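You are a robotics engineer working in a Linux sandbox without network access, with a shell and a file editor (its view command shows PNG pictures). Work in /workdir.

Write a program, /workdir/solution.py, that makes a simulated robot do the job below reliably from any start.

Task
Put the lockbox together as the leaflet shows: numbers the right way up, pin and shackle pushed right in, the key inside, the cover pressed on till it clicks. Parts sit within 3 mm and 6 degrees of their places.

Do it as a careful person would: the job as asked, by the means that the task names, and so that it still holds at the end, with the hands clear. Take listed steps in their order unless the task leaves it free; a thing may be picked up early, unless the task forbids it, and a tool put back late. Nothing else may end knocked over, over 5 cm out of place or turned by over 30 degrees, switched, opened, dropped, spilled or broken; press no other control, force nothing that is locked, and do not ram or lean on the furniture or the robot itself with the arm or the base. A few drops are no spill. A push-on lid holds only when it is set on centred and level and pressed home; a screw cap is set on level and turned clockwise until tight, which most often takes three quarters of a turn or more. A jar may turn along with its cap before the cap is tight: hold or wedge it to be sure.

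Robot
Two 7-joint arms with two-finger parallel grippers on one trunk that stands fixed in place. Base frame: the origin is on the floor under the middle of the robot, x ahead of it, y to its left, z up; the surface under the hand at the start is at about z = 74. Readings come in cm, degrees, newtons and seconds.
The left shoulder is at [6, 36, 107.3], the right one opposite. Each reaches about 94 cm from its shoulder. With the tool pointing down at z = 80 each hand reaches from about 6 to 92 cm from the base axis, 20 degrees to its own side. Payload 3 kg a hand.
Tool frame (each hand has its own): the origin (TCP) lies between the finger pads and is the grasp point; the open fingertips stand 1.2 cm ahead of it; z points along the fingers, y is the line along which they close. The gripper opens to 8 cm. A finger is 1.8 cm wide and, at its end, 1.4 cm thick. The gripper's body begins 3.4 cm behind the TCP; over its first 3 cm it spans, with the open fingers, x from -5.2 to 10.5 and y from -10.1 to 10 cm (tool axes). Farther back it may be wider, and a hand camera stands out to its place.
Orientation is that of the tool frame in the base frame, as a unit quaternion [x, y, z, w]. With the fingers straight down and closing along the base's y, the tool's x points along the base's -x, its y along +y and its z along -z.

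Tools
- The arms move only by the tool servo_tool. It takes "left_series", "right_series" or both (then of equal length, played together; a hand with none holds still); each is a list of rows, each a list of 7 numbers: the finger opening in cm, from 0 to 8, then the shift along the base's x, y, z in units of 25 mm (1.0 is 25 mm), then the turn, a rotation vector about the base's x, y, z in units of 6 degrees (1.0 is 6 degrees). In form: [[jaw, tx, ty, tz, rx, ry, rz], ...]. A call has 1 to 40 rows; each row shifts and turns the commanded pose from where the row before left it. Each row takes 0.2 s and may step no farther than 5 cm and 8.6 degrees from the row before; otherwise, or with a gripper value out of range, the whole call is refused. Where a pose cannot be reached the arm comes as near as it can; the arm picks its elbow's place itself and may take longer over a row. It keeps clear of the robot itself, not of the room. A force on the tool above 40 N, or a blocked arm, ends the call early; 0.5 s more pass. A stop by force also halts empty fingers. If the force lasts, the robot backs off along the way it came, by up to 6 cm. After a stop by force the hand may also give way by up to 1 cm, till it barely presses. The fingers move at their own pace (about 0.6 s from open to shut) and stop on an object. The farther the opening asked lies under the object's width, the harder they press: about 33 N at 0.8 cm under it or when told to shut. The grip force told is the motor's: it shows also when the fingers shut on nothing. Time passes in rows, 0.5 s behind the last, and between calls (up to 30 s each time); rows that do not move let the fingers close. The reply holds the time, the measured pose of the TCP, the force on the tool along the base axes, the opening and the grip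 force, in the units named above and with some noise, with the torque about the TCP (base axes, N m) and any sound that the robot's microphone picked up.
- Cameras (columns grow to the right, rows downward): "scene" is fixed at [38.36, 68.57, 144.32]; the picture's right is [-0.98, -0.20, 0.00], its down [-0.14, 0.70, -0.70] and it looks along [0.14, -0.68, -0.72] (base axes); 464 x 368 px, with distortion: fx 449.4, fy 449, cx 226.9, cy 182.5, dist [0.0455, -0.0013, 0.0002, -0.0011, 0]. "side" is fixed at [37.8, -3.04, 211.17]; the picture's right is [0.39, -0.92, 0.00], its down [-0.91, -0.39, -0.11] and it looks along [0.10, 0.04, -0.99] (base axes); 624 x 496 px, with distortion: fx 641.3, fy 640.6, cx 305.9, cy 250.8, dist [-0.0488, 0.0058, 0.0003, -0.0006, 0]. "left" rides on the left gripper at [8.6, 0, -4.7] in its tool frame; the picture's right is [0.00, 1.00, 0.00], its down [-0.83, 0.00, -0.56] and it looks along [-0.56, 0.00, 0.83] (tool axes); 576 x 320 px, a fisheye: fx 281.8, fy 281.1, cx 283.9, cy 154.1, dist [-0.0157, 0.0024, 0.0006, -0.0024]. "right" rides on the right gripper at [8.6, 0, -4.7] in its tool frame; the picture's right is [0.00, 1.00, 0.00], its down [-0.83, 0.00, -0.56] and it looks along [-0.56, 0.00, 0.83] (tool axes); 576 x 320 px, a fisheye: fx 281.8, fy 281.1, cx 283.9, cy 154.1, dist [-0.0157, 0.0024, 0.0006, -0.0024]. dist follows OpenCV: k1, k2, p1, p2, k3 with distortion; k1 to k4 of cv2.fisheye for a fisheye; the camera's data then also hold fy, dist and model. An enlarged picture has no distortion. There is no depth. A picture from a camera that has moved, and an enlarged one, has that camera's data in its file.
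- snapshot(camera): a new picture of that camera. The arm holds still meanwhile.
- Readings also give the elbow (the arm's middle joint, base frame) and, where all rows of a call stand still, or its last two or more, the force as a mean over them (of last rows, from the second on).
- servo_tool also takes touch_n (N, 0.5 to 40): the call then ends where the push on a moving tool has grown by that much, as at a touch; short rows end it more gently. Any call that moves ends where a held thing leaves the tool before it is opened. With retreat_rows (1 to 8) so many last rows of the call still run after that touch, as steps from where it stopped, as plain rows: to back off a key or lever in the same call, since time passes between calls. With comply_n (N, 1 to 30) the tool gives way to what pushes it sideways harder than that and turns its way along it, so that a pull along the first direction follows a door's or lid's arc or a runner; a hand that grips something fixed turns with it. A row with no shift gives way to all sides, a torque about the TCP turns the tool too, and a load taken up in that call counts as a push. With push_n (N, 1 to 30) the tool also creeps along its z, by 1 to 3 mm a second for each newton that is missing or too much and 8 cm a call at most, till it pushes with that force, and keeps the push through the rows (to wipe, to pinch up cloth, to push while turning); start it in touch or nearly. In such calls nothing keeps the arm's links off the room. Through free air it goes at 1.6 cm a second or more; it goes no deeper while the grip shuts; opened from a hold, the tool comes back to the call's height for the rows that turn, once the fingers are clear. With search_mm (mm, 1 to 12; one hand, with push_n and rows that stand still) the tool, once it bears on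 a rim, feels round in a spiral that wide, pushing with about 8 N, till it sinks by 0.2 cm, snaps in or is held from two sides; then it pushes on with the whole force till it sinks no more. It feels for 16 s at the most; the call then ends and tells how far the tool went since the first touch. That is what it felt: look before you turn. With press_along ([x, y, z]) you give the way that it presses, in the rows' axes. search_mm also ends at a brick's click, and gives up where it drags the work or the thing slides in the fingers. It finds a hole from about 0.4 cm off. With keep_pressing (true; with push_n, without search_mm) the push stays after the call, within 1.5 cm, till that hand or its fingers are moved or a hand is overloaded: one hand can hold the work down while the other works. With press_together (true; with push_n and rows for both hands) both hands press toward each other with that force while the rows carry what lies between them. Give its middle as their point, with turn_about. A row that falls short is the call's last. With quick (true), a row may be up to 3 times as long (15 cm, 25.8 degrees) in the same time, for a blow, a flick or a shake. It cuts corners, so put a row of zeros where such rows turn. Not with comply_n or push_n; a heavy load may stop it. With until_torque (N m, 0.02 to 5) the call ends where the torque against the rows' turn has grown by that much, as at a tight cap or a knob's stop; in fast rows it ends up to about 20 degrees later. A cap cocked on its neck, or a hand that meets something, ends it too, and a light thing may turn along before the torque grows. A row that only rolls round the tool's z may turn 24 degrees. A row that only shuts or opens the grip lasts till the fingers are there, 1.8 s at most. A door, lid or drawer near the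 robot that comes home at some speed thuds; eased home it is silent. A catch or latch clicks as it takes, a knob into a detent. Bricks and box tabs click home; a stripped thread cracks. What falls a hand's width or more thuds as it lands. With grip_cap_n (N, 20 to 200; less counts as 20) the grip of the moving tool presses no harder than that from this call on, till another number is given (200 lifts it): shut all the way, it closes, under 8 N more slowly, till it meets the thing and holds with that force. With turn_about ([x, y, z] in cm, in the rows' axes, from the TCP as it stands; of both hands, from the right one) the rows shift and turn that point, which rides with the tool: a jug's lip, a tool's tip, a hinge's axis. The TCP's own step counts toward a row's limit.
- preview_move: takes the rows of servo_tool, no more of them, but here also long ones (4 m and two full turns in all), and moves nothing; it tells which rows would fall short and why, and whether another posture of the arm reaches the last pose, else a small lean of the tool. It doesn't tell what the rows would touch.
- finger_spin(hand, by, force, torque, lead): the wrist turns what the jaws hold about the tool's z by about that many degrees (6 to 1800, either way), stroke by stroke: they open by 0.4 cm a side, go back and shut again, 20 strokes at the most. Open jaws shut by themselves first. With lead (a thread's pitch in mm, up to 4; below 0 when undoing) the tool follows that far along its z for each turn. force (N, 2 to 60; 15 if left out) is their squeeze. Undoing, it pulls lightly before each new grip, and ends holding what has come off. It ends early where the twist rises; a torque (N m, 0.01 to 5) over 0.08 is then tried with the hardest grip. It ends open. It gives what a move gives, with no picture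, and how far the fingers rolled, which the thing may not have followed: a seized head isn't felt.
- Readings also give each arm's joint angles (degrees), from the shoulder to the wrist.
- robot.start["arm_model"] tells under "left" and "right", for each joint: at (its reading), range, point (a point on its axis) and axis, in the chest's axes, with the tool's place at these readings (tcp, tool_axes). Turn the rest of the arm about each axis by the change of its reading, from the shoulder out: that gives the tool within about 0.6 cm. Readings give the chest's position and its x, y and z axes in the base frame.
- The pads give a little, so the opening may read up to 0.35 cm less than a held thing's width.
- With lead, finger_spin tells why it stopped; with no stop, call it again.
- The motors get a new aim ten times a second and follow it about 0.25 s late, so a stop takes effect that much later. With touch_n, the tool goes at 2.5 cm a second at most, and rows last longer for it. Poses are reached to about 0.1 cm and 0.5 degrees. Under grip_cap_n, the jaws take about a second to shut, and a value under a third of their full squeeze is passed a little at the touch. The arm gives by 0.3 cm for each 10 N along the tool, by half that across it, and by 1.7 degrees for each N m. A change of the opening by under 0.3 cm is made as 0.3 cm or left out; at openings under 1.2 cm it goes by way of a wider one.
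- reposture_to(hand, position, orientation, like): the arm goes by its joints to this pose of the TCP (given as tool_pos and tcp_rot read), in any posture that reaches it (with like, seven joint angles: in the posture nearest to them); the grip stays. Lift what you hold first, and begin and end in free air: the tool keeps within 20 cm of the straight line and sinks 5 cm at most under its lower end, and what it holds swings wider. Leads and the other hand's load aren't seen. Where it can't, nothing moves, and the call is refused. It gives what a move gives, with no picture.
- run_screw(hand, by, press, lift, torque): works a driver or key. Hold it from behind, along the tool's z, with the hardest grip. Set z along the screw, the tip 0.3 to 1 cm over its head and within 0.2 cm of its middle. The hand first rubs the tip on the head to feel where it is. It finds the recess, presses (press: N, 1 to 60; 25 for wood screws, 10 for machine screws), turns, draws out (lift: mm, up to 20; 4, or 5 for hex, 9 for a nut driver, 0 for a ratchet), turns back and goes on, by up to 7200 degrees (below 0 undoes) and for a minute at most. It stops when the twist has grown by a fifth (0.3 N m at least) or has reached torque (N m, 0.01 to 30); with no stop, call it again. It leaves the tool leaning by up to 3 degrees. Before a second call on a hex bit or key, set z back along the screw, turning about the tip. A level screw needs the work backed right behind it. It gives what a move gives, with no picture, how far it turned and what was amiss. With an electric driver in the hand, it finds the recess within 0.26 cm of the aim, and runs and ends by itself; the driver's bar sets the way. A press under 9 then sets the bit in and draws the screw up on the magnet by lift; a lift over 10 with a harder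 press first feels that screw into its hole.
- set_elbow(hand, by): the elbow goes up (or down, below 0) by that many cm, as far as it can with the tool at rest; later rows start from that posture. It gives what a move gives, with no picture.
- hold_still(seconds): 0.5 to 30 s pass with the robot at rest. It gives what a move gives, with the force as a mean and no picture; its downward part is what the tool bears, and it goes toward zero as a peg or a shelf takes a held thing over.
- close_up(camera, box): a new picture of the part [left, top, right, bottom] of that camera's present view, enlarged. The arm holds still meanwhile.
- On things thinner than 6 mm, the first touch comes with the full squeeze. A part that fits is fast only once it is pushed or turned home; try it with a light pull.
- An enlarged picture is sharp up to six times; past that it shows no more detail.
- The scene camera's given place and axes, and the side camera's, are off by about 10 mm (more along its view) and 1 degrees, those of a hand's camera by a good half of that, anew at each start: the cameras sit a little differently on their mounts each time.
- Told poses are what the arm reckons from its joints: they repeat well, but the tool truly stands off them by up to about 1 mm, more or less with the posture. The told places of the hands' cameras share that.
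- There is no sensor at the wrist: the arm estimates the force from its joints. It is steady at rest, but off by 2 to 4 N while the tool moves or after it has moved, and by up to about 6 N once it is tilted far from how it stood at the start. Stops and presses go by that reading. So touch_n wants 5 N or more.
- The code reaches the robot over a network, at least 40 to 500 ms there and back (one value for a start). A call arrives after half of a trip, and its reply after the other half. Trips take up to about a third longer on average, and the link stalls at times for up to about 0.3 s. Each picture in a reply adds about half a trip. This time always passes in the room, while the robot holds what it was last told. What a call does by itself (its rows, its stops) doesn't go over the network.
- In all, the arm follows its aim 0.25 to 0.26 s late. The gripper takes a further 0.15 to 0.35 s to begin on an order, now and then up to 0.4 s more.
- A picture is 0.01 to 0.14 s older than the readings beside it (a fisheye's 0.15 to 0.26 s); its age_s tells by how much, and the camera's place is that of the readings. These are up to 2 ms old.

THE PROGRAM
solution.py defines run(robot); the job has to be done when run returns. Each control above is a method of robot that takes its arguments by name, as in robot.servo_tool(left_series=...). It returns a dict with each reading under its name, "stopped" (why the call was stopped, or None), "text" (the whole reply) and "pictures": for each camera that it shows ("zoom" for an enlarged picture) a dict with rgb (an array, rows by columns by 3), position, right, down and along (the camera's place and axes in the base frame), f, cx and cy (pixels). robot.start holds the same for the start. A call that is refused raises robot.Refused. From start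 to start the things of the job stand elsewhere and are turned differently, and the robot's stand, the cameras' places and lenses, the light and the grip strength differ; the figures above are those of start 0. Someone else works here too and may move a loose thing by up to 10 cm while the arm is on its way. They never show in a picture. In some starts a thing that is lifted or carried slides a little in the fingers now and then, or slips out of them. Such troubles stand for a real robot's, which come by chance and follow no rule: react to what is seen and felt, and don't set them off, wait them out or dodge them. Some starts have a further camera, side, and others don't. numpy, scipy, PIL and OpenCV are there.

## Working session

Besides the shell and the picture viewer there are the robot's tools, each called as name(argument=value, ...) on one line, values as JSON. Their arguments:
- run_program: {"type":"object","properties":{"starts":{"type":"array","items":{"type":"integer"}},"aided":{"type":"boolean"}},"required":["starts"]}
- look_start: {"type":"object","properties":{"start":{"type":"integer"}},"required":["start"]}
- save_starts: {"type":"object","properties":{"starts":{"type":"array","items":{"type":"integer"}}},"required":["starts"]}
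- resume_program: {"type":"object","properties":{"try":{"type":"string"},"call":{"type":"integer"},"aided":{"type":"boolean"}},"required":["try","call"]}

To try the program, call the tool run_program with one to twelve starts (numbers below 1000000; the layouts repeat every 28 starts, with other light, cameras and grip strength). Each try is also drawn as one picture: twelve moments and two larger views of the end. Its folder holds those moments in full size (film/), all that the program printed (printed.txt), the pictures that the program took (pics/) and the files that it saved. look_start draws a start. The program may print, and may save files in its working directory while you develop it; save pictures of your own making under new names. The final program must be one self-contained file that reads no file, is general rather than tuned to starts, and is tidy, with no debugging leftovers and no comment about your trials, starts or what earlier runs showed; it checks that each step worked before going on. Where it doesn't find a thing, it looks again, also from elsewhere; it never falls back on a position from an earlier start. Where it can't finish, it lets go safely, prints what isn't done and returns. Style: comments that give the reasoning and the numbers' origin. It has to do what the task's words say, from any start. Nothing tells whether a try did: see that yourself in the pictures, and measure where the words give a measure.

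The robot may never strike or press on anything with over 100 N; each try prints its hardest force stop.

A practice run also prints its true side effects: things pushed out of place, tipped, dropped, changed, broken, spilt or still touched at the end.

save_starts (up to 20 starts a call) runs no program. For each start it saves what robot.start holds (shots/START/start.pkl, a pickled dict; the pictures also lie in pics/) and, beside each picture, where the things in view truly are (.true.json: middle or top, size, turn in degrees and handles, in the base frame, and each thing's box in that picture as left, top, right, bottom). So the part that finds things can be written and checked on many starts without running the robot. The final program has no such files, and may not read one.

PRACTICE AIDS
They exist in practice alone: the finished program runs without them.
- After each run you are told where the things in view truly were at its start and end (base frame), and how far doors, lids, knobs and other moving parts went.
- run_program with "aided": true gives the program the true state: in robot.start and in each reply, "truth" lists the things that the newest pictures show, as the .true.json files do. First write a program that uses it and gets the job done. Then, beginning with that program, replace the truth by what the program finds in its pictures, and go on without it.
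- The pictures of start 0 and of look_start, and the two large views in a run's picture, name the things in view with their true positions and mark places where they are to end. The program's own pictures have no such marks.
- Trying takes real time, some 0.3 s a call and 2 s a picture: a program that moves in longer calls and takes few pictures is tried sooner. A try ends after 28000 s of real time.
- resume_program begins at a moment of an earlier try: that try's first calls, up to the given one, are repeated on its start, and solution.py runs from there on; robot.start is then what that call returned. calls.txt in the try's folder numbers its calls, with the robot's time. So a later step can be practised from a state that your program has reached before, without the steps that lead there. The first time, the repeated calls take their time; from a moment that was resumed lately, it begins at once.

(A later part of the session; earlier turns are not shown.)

```bash
cd /workdir && ls && wc -l src/*.py && cat build.sh && cat dbg.py && cat stress.py
```

```text
__pycache__
base.py
build.sh
c1.py
c2.py
c3.py
c4.py
d1.py
d2.py
d3.py
d4.py
d5.py
d6.py
dbg.py
dev.py
drops.py
e1.py
e2.py
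e3.py
e4.py
ed.py
exp.py
exp_a.py
exp_b.py
exp_c.py
exp_d.py
exp_e.py
exp_f.py
exp_g.py
geo0.py
h1.py
lay.py
m0.py
m1.py
m2.py
m3.py
m4.py
m5.py
m6.py
mont.py
p1.py
pics
q.py
q2.py
rs.py
runs
s1.py
s2.py
s3.py
s4.py
s5.py
s6.py
shots
show.sh
solution.py
src
st.py
start0
stress.py
t1.py
t2.py
t3.py
t4.py
t5.py
u1.py
u2.py
u3.py
u4.py
u5.py
u6.py
v
w1.py
xlib.py
xr.py
    76 src/10_geom.py
   260 src/20_view.py
   215 src/30_parts.py
   182 src/40_arm.py
   286 src/50_find.py
   199 src/60_scene.py
   315 src/70_plan.py
   515 src/80_job.py
  2048 total
#!/bin/bash
# usage: build.sh [extra files appended]
cd /workdir; cat src/[0-8]*.py "$@" > solution.py; python3 -m py_compile solution.py && wc -l solution.py


# ===== development hooks =====
import pickle as _pk, time as _tm, traceback as _tb
np.set_printoptions(suppress=True,precision=2,linewidth=220)
MOST_MOVES=36;DROPS=[]
_TRUTH={};_LOG=[];_J=[];_ST={'n':0,'job':None,'pic':0}
class _Robot:
    def __init__(s,r): s._r=r;s.start=r.start;s.Refused=r.Refused
    def __getattr__(s,k):
        f=getattr(s._r,k)
        def g(**kw):
            job=_ST['job'];key=[q for q in kw if q.endswith('_series')]
            if k=='servo_tool' and job and job.move and _ST.get('rows') is not None:
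                rows=kw[key[0]];n=_ST['rows']
                if n<len(rows):
                    _ST['rows']=None
                    if n: f(**{**kw,key[0]:rows[:n]});_ST['n']+=1
                    _ST['n']+=1;r=dict(f(**{key[0]:[[min(8,job.move.grip.width+1)]+[0]*6]*2}));r['stopped']='injected: the held thing left the tool'
                    _p('   stop INJECTED at',r[key[0][:-7]+'_tool_pos']);return r
                _ST['rows']-=len(rows)
            _ST['n']+=1;r=f(**kw)
            if k=='close_up': _ST['pic']+=1
            for t in r.get('truth') or (): _TRUTH[t['name']]=t
            if k=='servo_tool':
                h=[l for l in r['text'].split('\n') if l.startswith('heard')]
                if r['stopped'] or h: _p('   stop',(r['stopped'] or '')[:260 if '40 N' in (r['stopped'] or '') else 90],h)
            if k=='servo_tool' and 'short' in r['text']: _p('   short',r['text'][:160].replace('\n',' '))
            if 'clock' in r: _ST['t']=r['clock']
            if k=='servo_tool':
                h='left' if 'left_series' in kw else 'right';_J.append((_ST['n'],h,r[h+'_tool_pos'],r[h+'_joint angles']))
            if k=='preview_move' and 'fall short' in r['text']: _p('   preview',r['text'][:200].replace('\n',' '))
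            return r
        return g
def _p(*a):
  with open('dbg.txt','a') as f: print('[%d] %.0fs'%(_ST['n'],_ST.get('t',0)),*a,file=f)
_print=print
def print(*a,file=None):
    if file is None: _p('!!',*a);_print(*[str(x)[:70] if 'Traceback' not in str(x) else str(x)[-600:] for x in a])
    else: _print(*a,file=file)
def _note(name,view,items,screens=()):
    im=view.rgb[:,:,::-1].copy()
    for k,(m,T) in enumerate(items):
        for q in trace(m,T,view,screens).pixels:
            if abs(q).max()<5000: cv2.circle(im,tuple(np.round(q*16).astype(int)),10,[(0,0,255),(0,255,0),(255,255,0)][k%3],-1,cv2.LINE_AA,4)
    cv2.putText(im,'%d %s'%(_ST['n'],name),(4,16),0,.55,(0,255,255),1)
    cv2.imwrite('n%03d_%s.jpg'%(_ST['n'],name.split()[0]),im,[1,80])
_look_in=Arm.look_in
def _li(s,box):
    v=_look_in(s,box);v.no=_ST['pic'];v.corr=(s.T,s.mount);return v
Arm.look_in=_li
def _rec(kind,view,**kw): _LOG.append(dict(kind=kind,no=view.no,call=_ST['n'],corr=view.corr,**kw))
_measure,_mc,_mh,_ms,_mf=measure,measure_tilted,measure_held,measure_slide,measure_fallen
def measure(part,T,view,radius,angle,screens=(),spread=FLAT):
    f=_measure(part,T,view,radius,angle,screens,spread);_p('  measure',part.name,'%.2f'%f.score,as_six(inverse(T)@f.T)[[0,1,2,5]])
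    _note('%s %.2f'%(part.name,f.score),view,[(part.edges,f.T)],screens);_rec('measure',view,part=part.name,T=T,out=f.T,score=f.score,screens=screens);return f
def measure_tilted(part,T,views,screens=()):
    f=_mc(part,T,views,screens)
    if len(views)==1:
        _p('  measure cover %.2f'%f.score,as_six(inverse(T)@f.T));_note('cover %.2f'%f.score,views[0],[(COVER.edges,f.T)],screens);_rec('cover',views[0],T=T,out=f.T,score=f.score,screens=screens)
    return f
def measure_fallen(part,T,views,screens):
    f=_mf(part,T,views,screens);_p('  FALLEN',part.name,'%.2f'%f.score,len(views),f.T[:3,3],np.degrees(np.arcsin(f.T[2,:2])).round(),'off',(f.T-T)[:3,3])
    _note('fallen %.2f'%f.score,views[-1],[(part.edges,f.T)],screens)
    _LOG.append(dict(kind='fallen',call=_ST['n'],views=[(v.no,v.corr) for v in views],part=part.name,T=T,out=f.T,score=f.score,screens=screens));return f
def measure_held(part,T,view,screens):
    f=_mh(part,T,view,screens);_p('  held',part.name,'%.2f'%f.score,as_six(inverse(view.tool)@f.T@inverse(T)@view.tool))
    _note('held %.2f'%f.score,view,[(part.edges,f.T)],screens);_rec('held',view,part=part.name,T=T,out=f.T,score=f.score,screens=screens);return f
def measure_slide(part,T,view,way,distances,screens):
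    f=_ms(part,T,view,way,distances,screens);_p('  slide %.2f'%f.score,'%.2f'%((f.T-T)[:3,3]@way))
    _note('slide %.2f'%f.score,view,[(part.edges,f.T)],screens);_rec('slide',view,T=T,out=f.T,score=f.score,screens=screens,way=way);return f
def _wrap(cls,name,after=None,before=None):
    f=getattr(cls,name)
    def g(s,*a,**k):
        if before: before(s,*a,**k)
        r=f(s,*a,**k)
        if after: after(s,r,*a,**k)
        return r
    setattr(cls,name,g)
def _desc(m):
    return 'none' if not m else '%s at %s %d, %s arm, cost %.1f (grip %d lean %d) %s'%(m.thing.part.name,m.thing.T[:2,3].round(1),yaw_of(m.thing.T),m.arm.name,m.cost,m.grip.cost,np.linalg.norm(lean_and_yaw(m.thing.T@m.grip.G)[0]),'' if m.place is None else '-> %s %d'%(m.place[:2,3],yaw_of(m.place)))
_wrap(Planner,'next_move',lambda s,r:_p('PLAN',s.steps[0].name,':',_desc(r)))
_wrap(Arm,'calibrate',lambda s,r:_p('cal',s.name,'%.2f'%s.calibration,as_six(inverse(s.told_mount)@s.mount)))
_wrap(Job,'feel_table',lambda s,r,a:_p('table %.3f'%s.table,a.force))
def _map(job,*a):
    sc=job.scene;_p('SURVEY',*['%s(%.1f %.1f %d)'%(t.part.name,*t.T[:2,3],yaw_of(t.T)) for t in sc.things if t.rest])
    h=sc.heights();im=np.zeros(MAP_SHAPE+(3,),np.uint8);im[sc.bare]=(200,200,200);k=h>job.table
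    im[k]=cv2.applyColorMap(np.uint8(np.clip((h-74)*30,0,255)),cv2.COLORMAP_JET)[k];cv2.imwrite('map%03d.png'%_ST['n'],np.ascontiguousarray(im[::-1,::-1]))
    _LOG.append(dict(kind='survey',call=_ST['n'],views=[(o.view.no,o.view.corr) for o in sc.overviews],table=job.table,done=[STEPS.index(s) for s in job.done],things=[(t.part.name,t.T) for t in sc.things]))
_wrap(Job,'survey',_map)
_wrap(Job,'take',lambda s,r,m:_p('  taken, width',m.arm.width))
_wrap(Job,'lower',lambda s,r,arm,goal,*a:_p('  lowered',(arm.T-goal)[:3,3],arm.force,'rows left',_ST.get('rows')))
_wrap(Job,'slide_home',lambda s,r,arm,step:_p('  slide_home',r,as_six(inverse(step.at(s.scene.case.T))@arm.T@inverse(s.G)),arm.force))
_du=digits_upright
def digits_upright(view,W):
    r=_du(view,W);abs(r)>.15 and _p('  digits %.2f'%r);return r
_fic=find_in_case
def find_in_case(step,C,views,screens):
    r=_fic(step,C,views,screens);_rec('review',views[-1],step=STEPS.index(step),C=C,out=r,screens=screens,camera=views[-1].camera)
    _p('  review',step.name,r[1],'' if r[0] is None else as_six(inverse(step.at(C))@r[0]))
    _note('review',views[-1],[(step.part.edges,step.at(C) if r[0] is None else r[0])],screens)
    return r
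_wrap(Job,'review',lambda s,r,*a:_p('REVIEW done:',len(s.done)))
_wrap(Arm,'unwind',lambda s,r:_p('  unwound',s.name,s.joints))
_wrap(Job,'press_on',lambda s,r,arm,home:_p('  press_on',r,(arm.T-home)[:3,3],arm.force))
_wrap(Job,'__init__',lambda s,r,*a:_ST.update(job=s))
_wrap(Job,'take',None,lambda s,m:_arm_drop(m))
def _arm_drop(m):
    _ST['rows']=None
    for k,(name,rows) in enumerate(DROPS):
        if name==m.thing.part.name: _ST['rows']=rows;del DROPS[k];break
_run=run
def run(robot):
    t=_tm.time()
    try: _run(_Robot(robot))
    except Exception: print(_tb.format_exc())
    _pk.dump(_LOG,open('log.pkl','wb'));_pk.dump(_J,open('joints.pkl','wb'));_p('real %.0fs pics %d'%(_tm.time()-t,_ST['pic']))

# ===== stress prelude =====
STRESS=['key','pin','shackle','wheel'];ONLY_PICS=False;EDGE=(-2.5,1.2)
_work=Job.work
def _stress(job):
    rng=np.random.default_rng(int(sum(job.robot.start['pictures']['scene']['rgb'][50,50:90,1].astype(int))))
    for t in job.robot.start.get('truth') or (): _TRUTH[t['name']]=t
    job.prepare();job.survey();used=[]
    for name in STRESS:
        part={p.name:p for p in (KEY,PIN,SHACKLE,WHEEL,COVER)}[name]
        picks=sorted((m for t in job.scene.of(part) for m in job.planner().picks(t)),key=lambda m:m.cost)
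        if not picks: _p('STRESS no pick',name);continue
        m=picks[0];heights=job.scene.heights([m.thing],1.0);goal=None
        for k in range(400):
            b=_TRUTH.get(rng.choice(['wheel holder']*3+['shackle block']))
            if not b: continue
            h=np.array(b['size'][:2])/2;p=rng.uniform(-1,1,2)*h;i=rng.integers(2);p[i]=rng.choice([-1,1])*(h[i]+rng.uniform(*EDGE))
            c=carry(pose(b['centre'])@turn(Z,b['yaw']),[*p,0])
            T=shift(c[0],c[1],job.table+4.8-part.low[2])@turn(Z,rng.uniform(0,360))
            if any(np.linalg.norm(c[:2]-u)<8 for u in used) or any(np.linalg.norm(c[:2]-t.T[:2,3])<(10 if t.part in(CASE,COVER) else 6) for t in job.scene.things if t is not m.thing): continue
            if has_room(m.arm,T@m.grip.G,8.0,heights): goal=T;break
        if goal is None: _p('STRESS no place',name);continue
        try:
            job.take(m);job.travel(m.arm,goal@job.G);job.move=None;m.arm.set_jaw(8 if part is SHACKLE else m.grip.width+2.5)
            m.arm.go(raised(m.arm.T,4));used.append(c[:2]);_p('STRESS dropped',name,c,yaw_of(goal))
            job.scene.put(m.thing,raised(goal,-3))
        except Trouble as e:
            _p('STRESS',e);job.withdraw();job.survey()
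    if ONLY_PICS:
        job.survey();job.survey()
        for a in job.arms: job.park(a)
        r=job.robot.snapshot(camera='scene');_LOG.append(dict(kind='truth',call=_ST['n'],truth=r['truth']))
    else: _work(job)
Job.work=_stress
```

```bash
cd /workdir && cat src/10_geom.py src/20_view.py src/30_parts.py
```

```text
import contextlib
import functools
import itertools
import math
from collections import Counter, namedtuple
from dataclasses import dataclass, field, replace

import cv2
import numpy as np
from scipy import ndimage
from scipy.spatial.transform import Rotation

# ---------------------------------------------------------------------------
# Poses: 4 x 4 matrices, cm and degrees
# ---------------------------------------------------------------------------

X, Y, Z = np.eye(3)


def unit(v):
    v = np.asarray(v, float)
    return v / np.maximum(np.linalg.norm(v, axis=-1, keepdims=True), 1e-12)


def pose(place=(0, 0, 0), axes=np.eye(3)):
    T = np.eye(4)
    T[:3, :3], T[:3, 3] = axes, place
    return T


def shift(x, y, z):
    return pose((x, y, z))


def turn(axis, degrees=1.0):
    return pose(axes=Rotation.from_rotvec(np.asarray(axis, float) * degrees, degrees=True).as_matrix())


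def inverse(T):
    return pose(-T[:3, :3].T @ T[:3, 3], T[:3, :3].T)


def carry(T, points):
    return np.asarray(points, float) @ T[:3, :3].T + T[:3, 3]


def rotation_vector(T):
    return Rotation.from_matrix(T[:3, :3]).as_rotvec(degrees=True)


def as_pose(six):
    """Pose from a shift (cm) and a rotation vector (degrees)."""
    return pose(six[:3]) @ turn(six[3:])


def as_six(T):
    return np.r_[T[:3, 3], rotation_vector(T)]


def yaw_of(T):
    return math.degrees(math.atan2(T[1, 0], T[0, 0]))


def gap(A, B):
    """Distance and angle between two poses."""
    return np.linalg.norm(A[:3, 3] - B[:3, 3]), np.linalg.norm(rotation_vector(inverse(A) @ B))


def between(A, B, share):
    """The pose that lies this share of the straight way from A to B."""
    return pose(A[:3, 3] + share * (B[:3, 3] - A[:3, 3]),
                (turn(rotation_vector(B @ inverse(A)), share) @ A)[:3, :3])


def raised(T, by):
    return shift(0, 0, by) @ T


# ---------------------------------------------------------------------------
# Pictures, and fitting a part's edges to them
# ---------------------------------------------------------------------------

class View:
    """An enlarged (hence undistorted) picture, the pose of the tool, and that of the camera on the tool."""

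    def __init__(self, picture, tool, mount):
        self.rgb = picture["rgb"]
        self.f, self.centre = picture["f"], np.array([picture["cx"], picture["cy"]])
        self.tool, self.camera = tool, tool @ mount
        self.channels = {}

    @property
    def eye(self):
        return self.camera[:3, 3]

    def project(self, points):
        seen = carry(inverse(self.camera), points)
        return seen[..., :2] / np.maximum(seen[..., 2:], 1e-3) * self.f + self.centre

    def rays(self, pixels):
        flat = (np.asarray(pixels, float) - self.centre) / self.f
        return unit(np.concatenate([flat, np.ones_like(flat[..., :1])], -1) @ self.camera[:3, :3].T)

    def on_level(self, pixels, z):
        rays = self.rays(pixels)
        return self.eye + rays * ((z - self.eye[2]) / rays[..., 2:])

    def channel(self, name):
        """A picture in which the part is dark. Logarithms make a step independent of the light."""
        if name not in self.channels:
            logs = np.log(cv2.GaussianBlur(self.rgb.astype(np.float32), (0, 0), 0.9) + 20)
            self.channels[name] = logs @ np.float32(CHANNELS[name])
        return self.channels[name]

    def slopes(self, name, sigma):
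        """A channel's slopes, downward and across, after a blur of about sigma pixels."""
        sigma = 1.2 ** round(math.log(max(sigma, 1.0), 1.2))
        if (name, sigma) not in self.channels:
            self.channels[name, sigma] = np.gradient(cv2.GaussianBlur(self.channel(name), (0, 0), sigma) * sigma)
        return self.channels[name, sigma]

    def holds(self, pixels):
        u, v = pixels[..., 0], pixels[..., 1]
        return (u >= 0) & (v >= 0) & (u <= self.rgb.shape[1] - 1) & (v <= self.rgb.shape[0] - 1)

    def sample(self, image, pixels):
        return ndimage.map_coordinates(image, [pixels[..., 1], pixels[..., 0]], order=1, cval=np.nan)


# Weights of log red, green and blue.
CHANNELS = {"grey": (1 / 3, 1 / 3, 1 / 3), "slate": (1.3, 0.0, -0.3), "brass": (-0.4, -0.6, 1.0),
            "steel": (1.0, 0.0, -1.0), "warm": (-1.0, 0.0, 1.0), "red": (-1.0, 1.0, 0.0)}

# Samples of a part's edges: points, their tangents, and vectors toward the darker side
# (zero where either side may be the darker one).
Edges = namedtuple("Edges", "points along inward")


def join(*edges):
    return Edges(*(np.concatenate(column) for column in zip(*edges)))


def select(edges, keep):
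    return Edges(*(column[keep] for column in edges))


def line(a, b, inward, spacing=0.25):
    a, b = np.array(a, float), np.array(b, float)
    length = np.linalg.norm(b - a)
    # The ends are left out: the picture is blurred round a corner.
    margin = min(0.12 / length, 0.2)
    shares = np.linspace(margin, 1 - margin, max(3, int(length / spacing)))[:, None]
    ones = np.ones_like(shares)
    return Edges(a + shares * (b - a), ones * (b - a) / length, ones * np.asarray(inward, float))


def opening(x0, x1, y0, y1, z, dark=1.0):
    """The rim of a rectangular opening in a level face."""
    return join(line((x0, y0, z), (x1, y0, z), Y * dark), line((x0, y1, z), (x1, y1, z), -Y * dark),
                line((x0, y0, z), (x0, y1, z), X * dark), line((x1, y0, z), (x1, y1, z), -X * dark))


def box_outline(low, high, eye):
    """The edges of a dark box at which a face that the eye sees meets one that it doesn't."""
    corners = np.array([low, high], float)
    seen = np.array([eye < corners[0], eye > corners[1]])
    found = []
    for k in range(3):
        i, j = (k + 1) % 3, (k + 2) % 3
        for side_i, side_j in np.ndindex(2, 2):
            if seen[side_i, i] != seen[side_j, j]:
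                ends = corners.copy()
                ends[:, i], ends[:, j] = corners[side_i, i], corners[side_j, j]
                found.append(line(*ends, corners.mean(0) - ends.mean(0)))
    return join(*found)


def rod_outline(axis, along, radius, eye, dark=1.0):
    """Both outlines of a round rod, given points on its axis and its direction there."""
    along = np.broadcast_to(along, axis.shape)
    sight = eye - axis
    sight -= along * (sight * along).sum(1, keepdims=True)
    lean = radius / np.linalg.norm(sight, axis=1, keepdims=True)
    sides = [unit(sight) * lean + sign * np.cross(along, unit(sight)) * np.sqrt(1 - lean ** 2)
             for sign in (1, -1)]
    return join(*(Edges(axis + radius * side, along, -side * dark) for side in sides))


def ring(x, radius, count=48):
    """A circle round the x axis; inward points to its middle."""
    angle = np.linspace(0, 2 * np.pi, count, endpoint=False)[:, None]
    out = np.cos(angle) * Y + np.sin(angle) * Z
    return Edges(x * X + radius * out, np.cross(X, out), -out)


def placed(T, edges):
    return Edges(carry(T, edges.points), edges.along @ T[:3, :3].T, edges.inward @ T[:3, :3].T)


def facing(edges, eye):
    """How squarely the eye looks at the outer side of each edge, from -1 to 1."""
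    return -(unit(eye - edges.points) * edges.inward).sum(1)


def behind_box(points, eye, low, high):
    """Which points a box hides from the eye."""
    way = eye - points
    way = np.where(abs(way) < 1e-9, 1e-9, way)
    a, b = (np.asarray(low) - points) / way, (np.asarray(high) - points) / way
    enter, leave = np.minimum(a, b).max(-1), np.maximum(a, b).min(-1)
    return (enter < leave) & (leave > 0) & (enter < 1)


Trace = namedtuple("Trace", "points pixels normals signed")


def trace(model, T, view, screens):
    """Where a model's visible edges lie in a view; screens are posed boxes that hide things."""
    edges = model(carry(inverse(T), view.eye))
    points = carry(T, edges.points)
    shown = np.ones(len(points), bool)
    for S, low, high in screens:
        shown &= ~behind_box(carry(inverse(S), points), carry(inverse(S), view.eye), low, high)
    edges, points = select(edges, shown), points[shown]
    pixels = view.project(points)
    normals = unit(view.project(carry(T, edges.points + 0.01 * edges.along)) - pixels)[:, ::-1] * (1, -1)
    darker = (normals * (view.project(carry(T, edges.points + 0.01 * edges.inward)) - pixels)).sum(1)
    return Trace(points, pixels, normals * np.where(darker > 0, -1, 1)[:, None], edges.inward.any(1))


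def find_edges(view, channel, traced, reach):
    """For each traced point: how many pixels along its normal the best edge lies, and its slope."""
    steps = np.arange(-reach - 2, reach + 3)
    tangents = traced.normals[:, ::-1] * (1, -1)
    grid = (traced.pixels[:, None, None] + traced.normals[:, None, None] * steps[:, None, None]
            + tangents[:, None, None] * np.array([-3, -1.5, 0, 1.5, 3])[:, None])
    profile = view.sample(view.channel(channel), grid).mean(2)
    slope = (profile[:, 2:] - profile[:, :-2]) / 2
    inside = np.isfinite(slope).all(1)
    slope = np.nan_to_num(np.where(traced.signed[:, None], slope, abs(slope)))
    a, b, c = slope[:, :-2], slope[:, 1:-1], slope[:, 2:]
    # The root keeps a strong edge farther off from outbidding a clear one close by.
    merit = np.sqrt(np.maximum(b, 0)) * ((b >= a) & (b >= c)) * (1 - 0.6 * (steps[2:-2] / reach) ** 2)
    rows, best = np.arange(len(merit)), merit.argmax(1)
    a, b, c = a[rows, best], b[rows, best], c[rows, best]
    offset = steps[2:-2][best] + np.clip(0.5 * (a - c) / np.minimum(a - 2 * b + c, -1e-9), -0.5, 0.5)
    return offset, np.where(merit[rows, best] > 0, b, 0), inside


FAINTEST_EDGE = 0.012  # slope of the log picture per pixel; the grain stays under half of this

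Fit = namedtuple("Fit", "T score information", defaults=[None])


def fit(models, T, views, spread, channel="grey", reach=0.3, screens=(), prior=None):
    """Moves a part's pose T till its edges lie on those of the views.

    models gives the part's edges for an eye (one for all views, or one each). spread tells how far
    the part may be from the prior, along and about its own axes. reach (cm) is how far off an edge
    is looked for at first. The score is the share of the edges in view that were found in place.
    """
    models = models if isinstance(models, list) else [models] * len(views)
    prior = T if prior is None else prior
    stiffness = np.diag(1 / np.asarray(spread, float) ** 2)
    for share in (1, 1, 0.7, 0.5, 0.3, 0.15, 0, 0):
        rows, misses, trusts, widths, count, near = [], [], [], [], 0, 1.5
        for model, view in zip(models, views):
            traced = trace(model, T, view, screens)
            seen = carry(inverse(view.camera), traced.points)
            if not len(seen):
                continue
            scale = view.f / max(np.median(seen[:, 2]), 1)
            near = max(near, 0.035 * scale)  # the shapes are known to about a third of a millimetre
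            pixels = int(np.clip(share * reach * scale, max(3, 0.035 * scale + 1), 60))
            offset, slope, inside = find_edges(view, channel, traced, pixels)
            # How an edge's pixel moves along its normal when its point moves, in the part's axes.
            pull = np.c_[traced.normals, -(traced.normals * seen[:, :2]).sum(1) / seen[:, 2]]
            pull = (pull * view.f / seen[:, 2:]) @ (inverse(T) @ view.camera)[:3, :3].T
            lever = np.cross(carry(inverse(T), traced.points), pull) * math.radians(1)
            good = inside & (slope > FAINTEST_EDGE)
            count += inside.sum()
            rows.append(np.c_[pull, lever][good])
            misses.append(offset[good])
            trusts.append(np.minimum(slope[good] / (3 * FAINTEST_EDGE), 1))
            widths.append(np.full(good.sum(), pixels / 3))
        if count < 12:
            return Fit(T, 0.0)
        rows, misses, trusts, widths = (np.concatenate(v) for v in (rows, misses, trusts, widths))
        step, away = np.zeros(6), as_six(inverse(prior) @ T)
        for _ in range(6):
            weights = trusts / (1 + ((misses - rows @ step) / widths) ** 2) ** 2 / (2 * widths) ** 2
            information = rows.T @ (rows * weights[:, None]) + stiffness
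            step = np.linalg.solve(information, rows.T @ (misses * weights) - stiffness @ away)
        T = T @ as_pose(step)
        score = (abs(misses - rows @ step) < near).sum() / count
    return Fit(T, score, information)


def merits(models, T, views, moves, channel="grey", blur=0.15, screens=()):
    """For each pose T @ move: how well the part's edges meet the blurred edges of the views (-1 to 1)."""
    models = models if isinstance(models, list) else [models] * len(views)
    merit = np.zeros(len(moves))
    for model, view in zip(models, views):
        traced = trace(model, T, view, screens)
        keep = slice(None, None, 1 + len(traced.points) // 120)
        own = carry(inverse(T), traced.points[keep])
        own = np.float32(np.c_[own, np.ones(len(own))].T)
        down, across = view.slopes(channel, blur * view.f / np.linalg.norm(view.eye - T[:3, 3]))
        normals, (height, width) = np.float32(traced.normals[keep]), down.shape
        lens = np.c_[np.diag([view.f, view.f, 1])[:, :2], (*view.centre, 1), np.zeros(3)]
        projections = np.float32(lens @ inverse(view.camera) @ T @ moves)
        for first in range(0, len(moves), 1000):
            u, v, depth = projections[first:first + 1000].transpose(1, 0, 2) @ own
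            u, v = (np.rint(w / np.maximum(depth, 0.1)).astype(np.int32) for w in (u, v))
            inside = (u >= 0) & (v >= 0) & (u < width) & (v < height)
            index = (v * width + u) * inside
            slope = across.take(index) * normals[:, 0] + down.take(index) * normals[:, 1]
            slope = np.where(traced.signed[keep], slope, abs(slope))
            # Saturating the slope counts edges rather than their contrast.
            merit[first:first + 1000] += (np.tanh(slope / 0.12) * inside).sum(1) / max(own.shape[1], 1)
    return merit / len(views)


def search(models, T, views, moves, channel="grey", blur=0.15, screens=()):
    merit = merits(models, T, views, moves, channel, blur, screens)
    return Fit(T @ moves[merit.argmax()], merit.max())


def grid(*ranges):
    """All poses with each of the six numbers taken from its range, given as (half width, step)."""
    axes = [np.arange(-round(r[0] / r[1]), round(r[0] / r[1]) + 1) * r[1] if r else [0] for r in ranges]
    six = np.stack(np.meshgrid(*axes, indexing="ij"), -1).reshape(-1, 6).astype(float)
    moves = np.tile(np.eye(4), (len(six), 1, 1))
    moves[:, :3, :3] = Rotation.from_rotvec(six[:, 3:], degrees=True).as_matrix()
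    moves[:, :3, 3] = six[:, :3]
    return moves


# ---------------------------------------------------------------------------
# The parts' shapes (cm), measured in enlarged pictures. In the finished box all their frames
# lie as the case's does: x toward the pin's head, y toward the shackle, z up.
# ---------------------------------------------------------------------------

@dataclass(frozen=True, eq=False)
class Part:
    name: str
    edges: object  # eye -> Edges, both in the part's frame
    channel: str  # the picture in which it is dark
    low: tuple  # two corners of the box round it
    high: tuple
    seen: float = 0.45  # least share of its edges that a close look has to find


AXLE = np.array([0.0, 0.2, -0.89])  # on the line of the pin; the case's origin is the middle of its top
CRADLES = (-1.8, 0.0, 1.8)
LEAFLET_SLOPE = 60.0
LEG = 2.21  # the shackle's legs and their holes lie this far from the middle


# The case's side walls, and the walls across it round key pocket, wheel compartment and slot.
WALLS = [*(((x0, -7.2, -3.8), (x1, 7.2, 0)) for x0, x1 in ((-3.9, -3.29), (3.29, 3.9))),
         *(((-3.9, y0, -3.8), (3.9, y1, 0)) for y0, y1 in ((-7.2, -6.7), (-3.51, -3.0), (3.4, 3.93), (5.2, 7.2)))]


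def case_edges(eye):
    """The outline (without the feet), and the rims of key pocket, wheel compartment and slot."""
    return join(box_outline((-3.9, -7.2, -3.63), (3.9, 7.2, 0), eye), opening(-3.2, 3.2, -6.7, -3.51, 0),
                opening(-3.29, 3.29, -3.0, 3.4, 0), opening(-3.29, 3.29, 3.93, 5.2, 0))


def wheel_edges(eye):
    """The white band's borders, and the black faces' outlines."""
    near = np.sign(eye[0])
    found = []
    for side in (1, -1):
        border = ring(side * 0.49, 1.595, 60)
        # Seen at a flat angle, the band hides the far black face and meets the background itself.
        black = (side == near) | (facing(border, eye) > 0.5)
        found.append(select(border._replace(inward=black[:, None] * side * X), facing(border, eye) > 0.2))
    front, back = ring(near * 0.595, 1.545, 60), ring(-near * 0.595, 1.545, 60)
    axial = abs(unit(eye)[0])
    if axial > 0.1:
        found.append(select(front, facing(front, eye) < (0.25 if axial > 0.6 else -0.15)))
    return join(*found, select(back, facing(back, eye) > 0.5))


def pin_edges(eye):
    found = [rod_outline(np.linspace(-4.0, 2.3, 25)[:, None] * X, X, 0.233, eye),
             rod_outline(np.linspace(3.2, 4.35, 8)[:, None] * X, X, 0.62, eye),
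             Edges(np.tile(-4.48 * X, (3, 1)), np.tile(unit(np.cross(X, eye)), (3, 1)), np.tile(X, (3, 1)))]
    for x, side in ((3.07, -1), (4.54, 1)):
        rim = ring(x, 0.62, 32)
        outline = facing(rim, eye) * np.sign(side * (x - eye[0])) > 0.2
        found.append(select(rim._replace(inward=rim.inward * 0 - side * X), outline))
    return join(*found)


def bent_rod(radius, eye, dark=1.0):
    """The shackle's bow, and its legs down to their necks."""
    angle = np.radians(np.linspace(10, 170, 24))[:, None]
    out = np.cos(angle) * X + np.sin(angle) * Y
    legs = [rod_outline(x * X + np.linspace(-3.4, 1.4, 20)[:, None] * Y, Y, radius, eye, dark) for x in (LEG, -LEG)]
    return join(rod_outline(1.54 * Y + LEG * out, np.cross(Z, out), radius, eye, dark), *legs)


def shackle_edges(eye):
    """The rod, with the neck and the knob at each of its ends."""
    found = [bent_rod(0.39, eye)]
    for x in (LEG, -LEG):
        found.append(rod_outline(x * X + np.linspace(-4.1, -3.87, 3)[:, None] * Y, Y, 0.25, eye))
        knob = np.array([x, -4.36, 0])
        sight = unit(eye - knob)
        ahead = unit(sight * sight[1] - Y)
        angle = np.radians(np.linspace(-90, 90, 13))[:, None]
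        out = np.cos(angle) * ahead + np.sin(angle) * np.cross(ahead, sight)
        found.append(Edges(knob + 0.39 * out, np.cross(sight, out), -out))
    return join(*found)


def gleam_edges(eye, half_width=0.17):
    """The bright line along the top of the shackle, and the bright spots on its knobs."""
    spot = placed(turn(Y, 90), ring(0, half_width, 10))
    knobs = [placed(shift(x, -4.36, 0), spot._replace(inward=-spot.inward)) for x in (LEG, -LEG)]
    return placed(shift(0, 0, 0.1), join(bent_rod(half_width, eye, -1.0), *knobs))


def lying_shackle_edges(eye):
    """Steel mirrors what it lies on and has its shadow beside it: either side of its outline may be the darker."""
    outline = shackle_edges(eye)
    return join(outline._replace(inward=0 * outline.inward), gleam_edges(eye, 0.25))


def leg_edges(eye):
    outline = shackle_edges(eye)
    return select(outline, outline.points[:, 1] < 1.6)


def bow_edges(eye):
    outline = shackle_edges(eye)
    return select(outline, outline.points[:, 1] > 0.5)


def key_edges(eye):
    """The red head, a square with round corners and 0.86 cm high under its bevels, and the blade."""
    found = []
    for quarter in range(4):
        side = join(line((1.26, -0.65, 0), (1.26, 0.65, 0), -X, 0.15),
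                    placed(shift(0.65, 0.65, 0) @ turn(Y, -90), select(ring(0, 0.61, 16), slice(13, 16))))
        found.append(placed(shift(-1.56, 0, 0) @ turn(Z, 90 * quarter), side))
    head = join(*found)
    head = select(head, (head.points[:, 0] < -0.4) | (abs(head.points[:, 1]) > 0.5))
    head = head._replace(points=head.points - 0.43 * np.sign(facing(head, eye))[:, None] * Z)
    return join(head, line((0.3, -0.45, 0), (2.3, -0.45, 0), Y, 0.12), line((0.3, 0.35, 0), (2.3, 0.35, 0), -Y))


def letter_edges(eye):
    """The straight strokes of the word KEYS on the cover."""
    return join(*(line((*a, 0.35), (*b, 0.35), inward, 0.11) for a, b, inward in (
        ((-2.14, -5.82), (-2.14, -4.65), -X), ((-0.96, -5.82), (-0.96, -4.65), -X),
        ((-0.96, -5.82), (-0.04, -5.82), -Y), ((-0.96, -4.65), (-0.04, -4.65), Y),
        ((0.44, -5.82), (0.44, -5.35), -X), ((0.75, -5.82), (0.75, -5.35), X))))


def cover_edges(eye):
    """The plate, its letters and its three windows."""
    top = 0.35
    found = [box_outline((-3.89, -7.2, 0), (3.89, 7.2, top), eye), letter_edges(eye)]
    for x in CRADLES:
        # Of a window's wall that the eye sees, it is the lower edge that stands out.
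        for side in (1, -1):
            wall = x + side * 0.76
            z = top * (side * (eye[0] - wall) > 0)
            found.append(line((wall, -1.34, z), (wall, 1.73, z), side * X))
        z = top * (eye[1] > 1.73)
        found.append(line((x - 0.76, 1.73, z), (x + 0.76, 1.73, z), Y))
    return join(*found)


def leaflet_edges(eye):
    """The leaflet's lower edge and its three darkest drawings; the origin is under the middle of that edge."""
    found = [line((-21, 0.5, 0), (21, 0.5, 0), -Y, 1.5)]
    for drawing in (((-19.5, 18.6), (-12.1, 16.4), (-10.6, 19.1), (-10.6, 20.6), (-17.3, 22.6), (-19.6, 20)),
                    ((0.6, 6.5), (6.5, 4.9), (7.9, 7.3), (7.8, 9), (2.6, 10.3), (0.6, 8.4)),
                    ((10.5, 5.6), (16.9, 5.6), (16.9, 9.1), (10.5, 9.1))):
        outline = np.c_[drawing, np.zeros(len(drawing))]
        found += [line(a, b, np.cross(Z, b - a), 0.8) for a, b in zip(outline, np.roll(outline, -1, 0))]
    return placed(turn(X, LEAFLET_SLOPE), join(*found))


CASE = Part("case", case_edges, "slate", (-3.9, -7.2, -3.8), (3.9, 7.2, 0))
WHEEL = Part("wheel", wheel_edges, "grey", (-0.6, -1.55, -1.55), (0.6, 1.55, 1.55))
PIN = Part("pin", pin_edges, "brass", (-4.55, -0.65, -0.65), (4.55, 0.65, 0.65))
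SHACKLE = Part("shackle", shackle_edges, "grey", (-2.65, -4.75, -0.4), (2.65, 4.15, 0.4))
KEY = Part("key", key_edges, "warm", (-2.8, -1.3, -0.5), (2.8, 1.3, 0.5))
COVER = Part("cover", cover_edges, "slate", (-3.9, -7.2, -1.5), (3.9, 7.2, 1.55))
LEAFLET = Part("leaflet", leaflet_edges, "grey", (-21, 0, 0), (21, 19.5, 26.5))


# Steel has little colour of its own. It shows by its gleam, by the shade round it, or against wood.
GLEAM, SHADE = replace(SHACKLE, edges=gleam_edges), replace(SHACKLE, edges=functools.partial(bent_rod, 0.58))
STEEL = replace(SHACKLE, channel="steel")


def corners(T, low, high, margin=0.0):
    ends = np.array([np.subtract(low, margin), np.add(high, margin)])
    return carry(T, [ends[index, range(3)] for index in np.ndindex(2, 2, 2)])


def pad_edges(width):
    """The black finger pads' edges on the camera's side, in the tool's frame."""
    found = []
    for side in (1, -1):
        def corner(x, y, z):
            return x, side * (width / 2 + y), z
        found += [line(corner(0.93, 0.2, 0.957), corner(0.93, 0.935, 0.957), -Z, 0.06),
                  line(corner(0.93, 0.935, 0.957), corner(0.93, 0.935, -0.595), -side * Y, 0.1),
                  line(corner(0.93, 0.805, -0.595), corner(-0.76, 0.805, -0.595), -side * Y, 0.1),
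                  line(corner(-0.76, 0.805, -0.595), corner(-0.76, 0.2, -0.595), X, 0.06)]
    return lambda eye: join(*found)


TIP = 1.24  # the fingertips touch things this far ahead of the TCP
# The hand's body, its camera, the box at its back and the wrist, in the tool's frame.
HAND_BOXES = (((-3.1, -10.1, -10), (3.1, 10.1, -3.4)), ((3, -1.6, -9), (10.6, 1.6, -4.4)),
              ((-5.3, -3, -8.2), (-3, 3, -4.6)), ((-4.6, -4.6, -22), (4.6, 4.6, -10)))


def finger_boxes(width):
    """Both fingers at an opening: 1.8 by 1.45 cm at the end, and thicker toward the hand."""
    return [((-half, min(ys), back), (half, max(ys), front))
            for half, thick, back, front in ((0.9, 1.45, -0.6, TIP), (1.0, 2.0, -1.8, -0.6), (1.1, 2.7, -3.4, -1.8))
            for ys in (np.array([width / 2, width / 2 + thick]) * side for side in (1, -1))]


def skin(boxes, spacing):
    """Points all over the faces of some boxes."""
    points = []
    for low, high in boxes:
        axes = [np.linspace(a, b, 2 + int((b - a) / spacing)) for a, b in zip(low, high)]
        for k in range(3):
            faces = axes[:k] + [axes[k][[0, -1]]] + axes[k + 1:]
            points.append(np.stack(np.meshgrid(*faces), -1).reshape(-1, 3))
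    return np.concatenate(points)


HAND_POINTS = skin(HAND_BOXES, 1.4)


@functools.cache
def finger_points(width):
    return skin(finger_boxes(width), 0.6)
```

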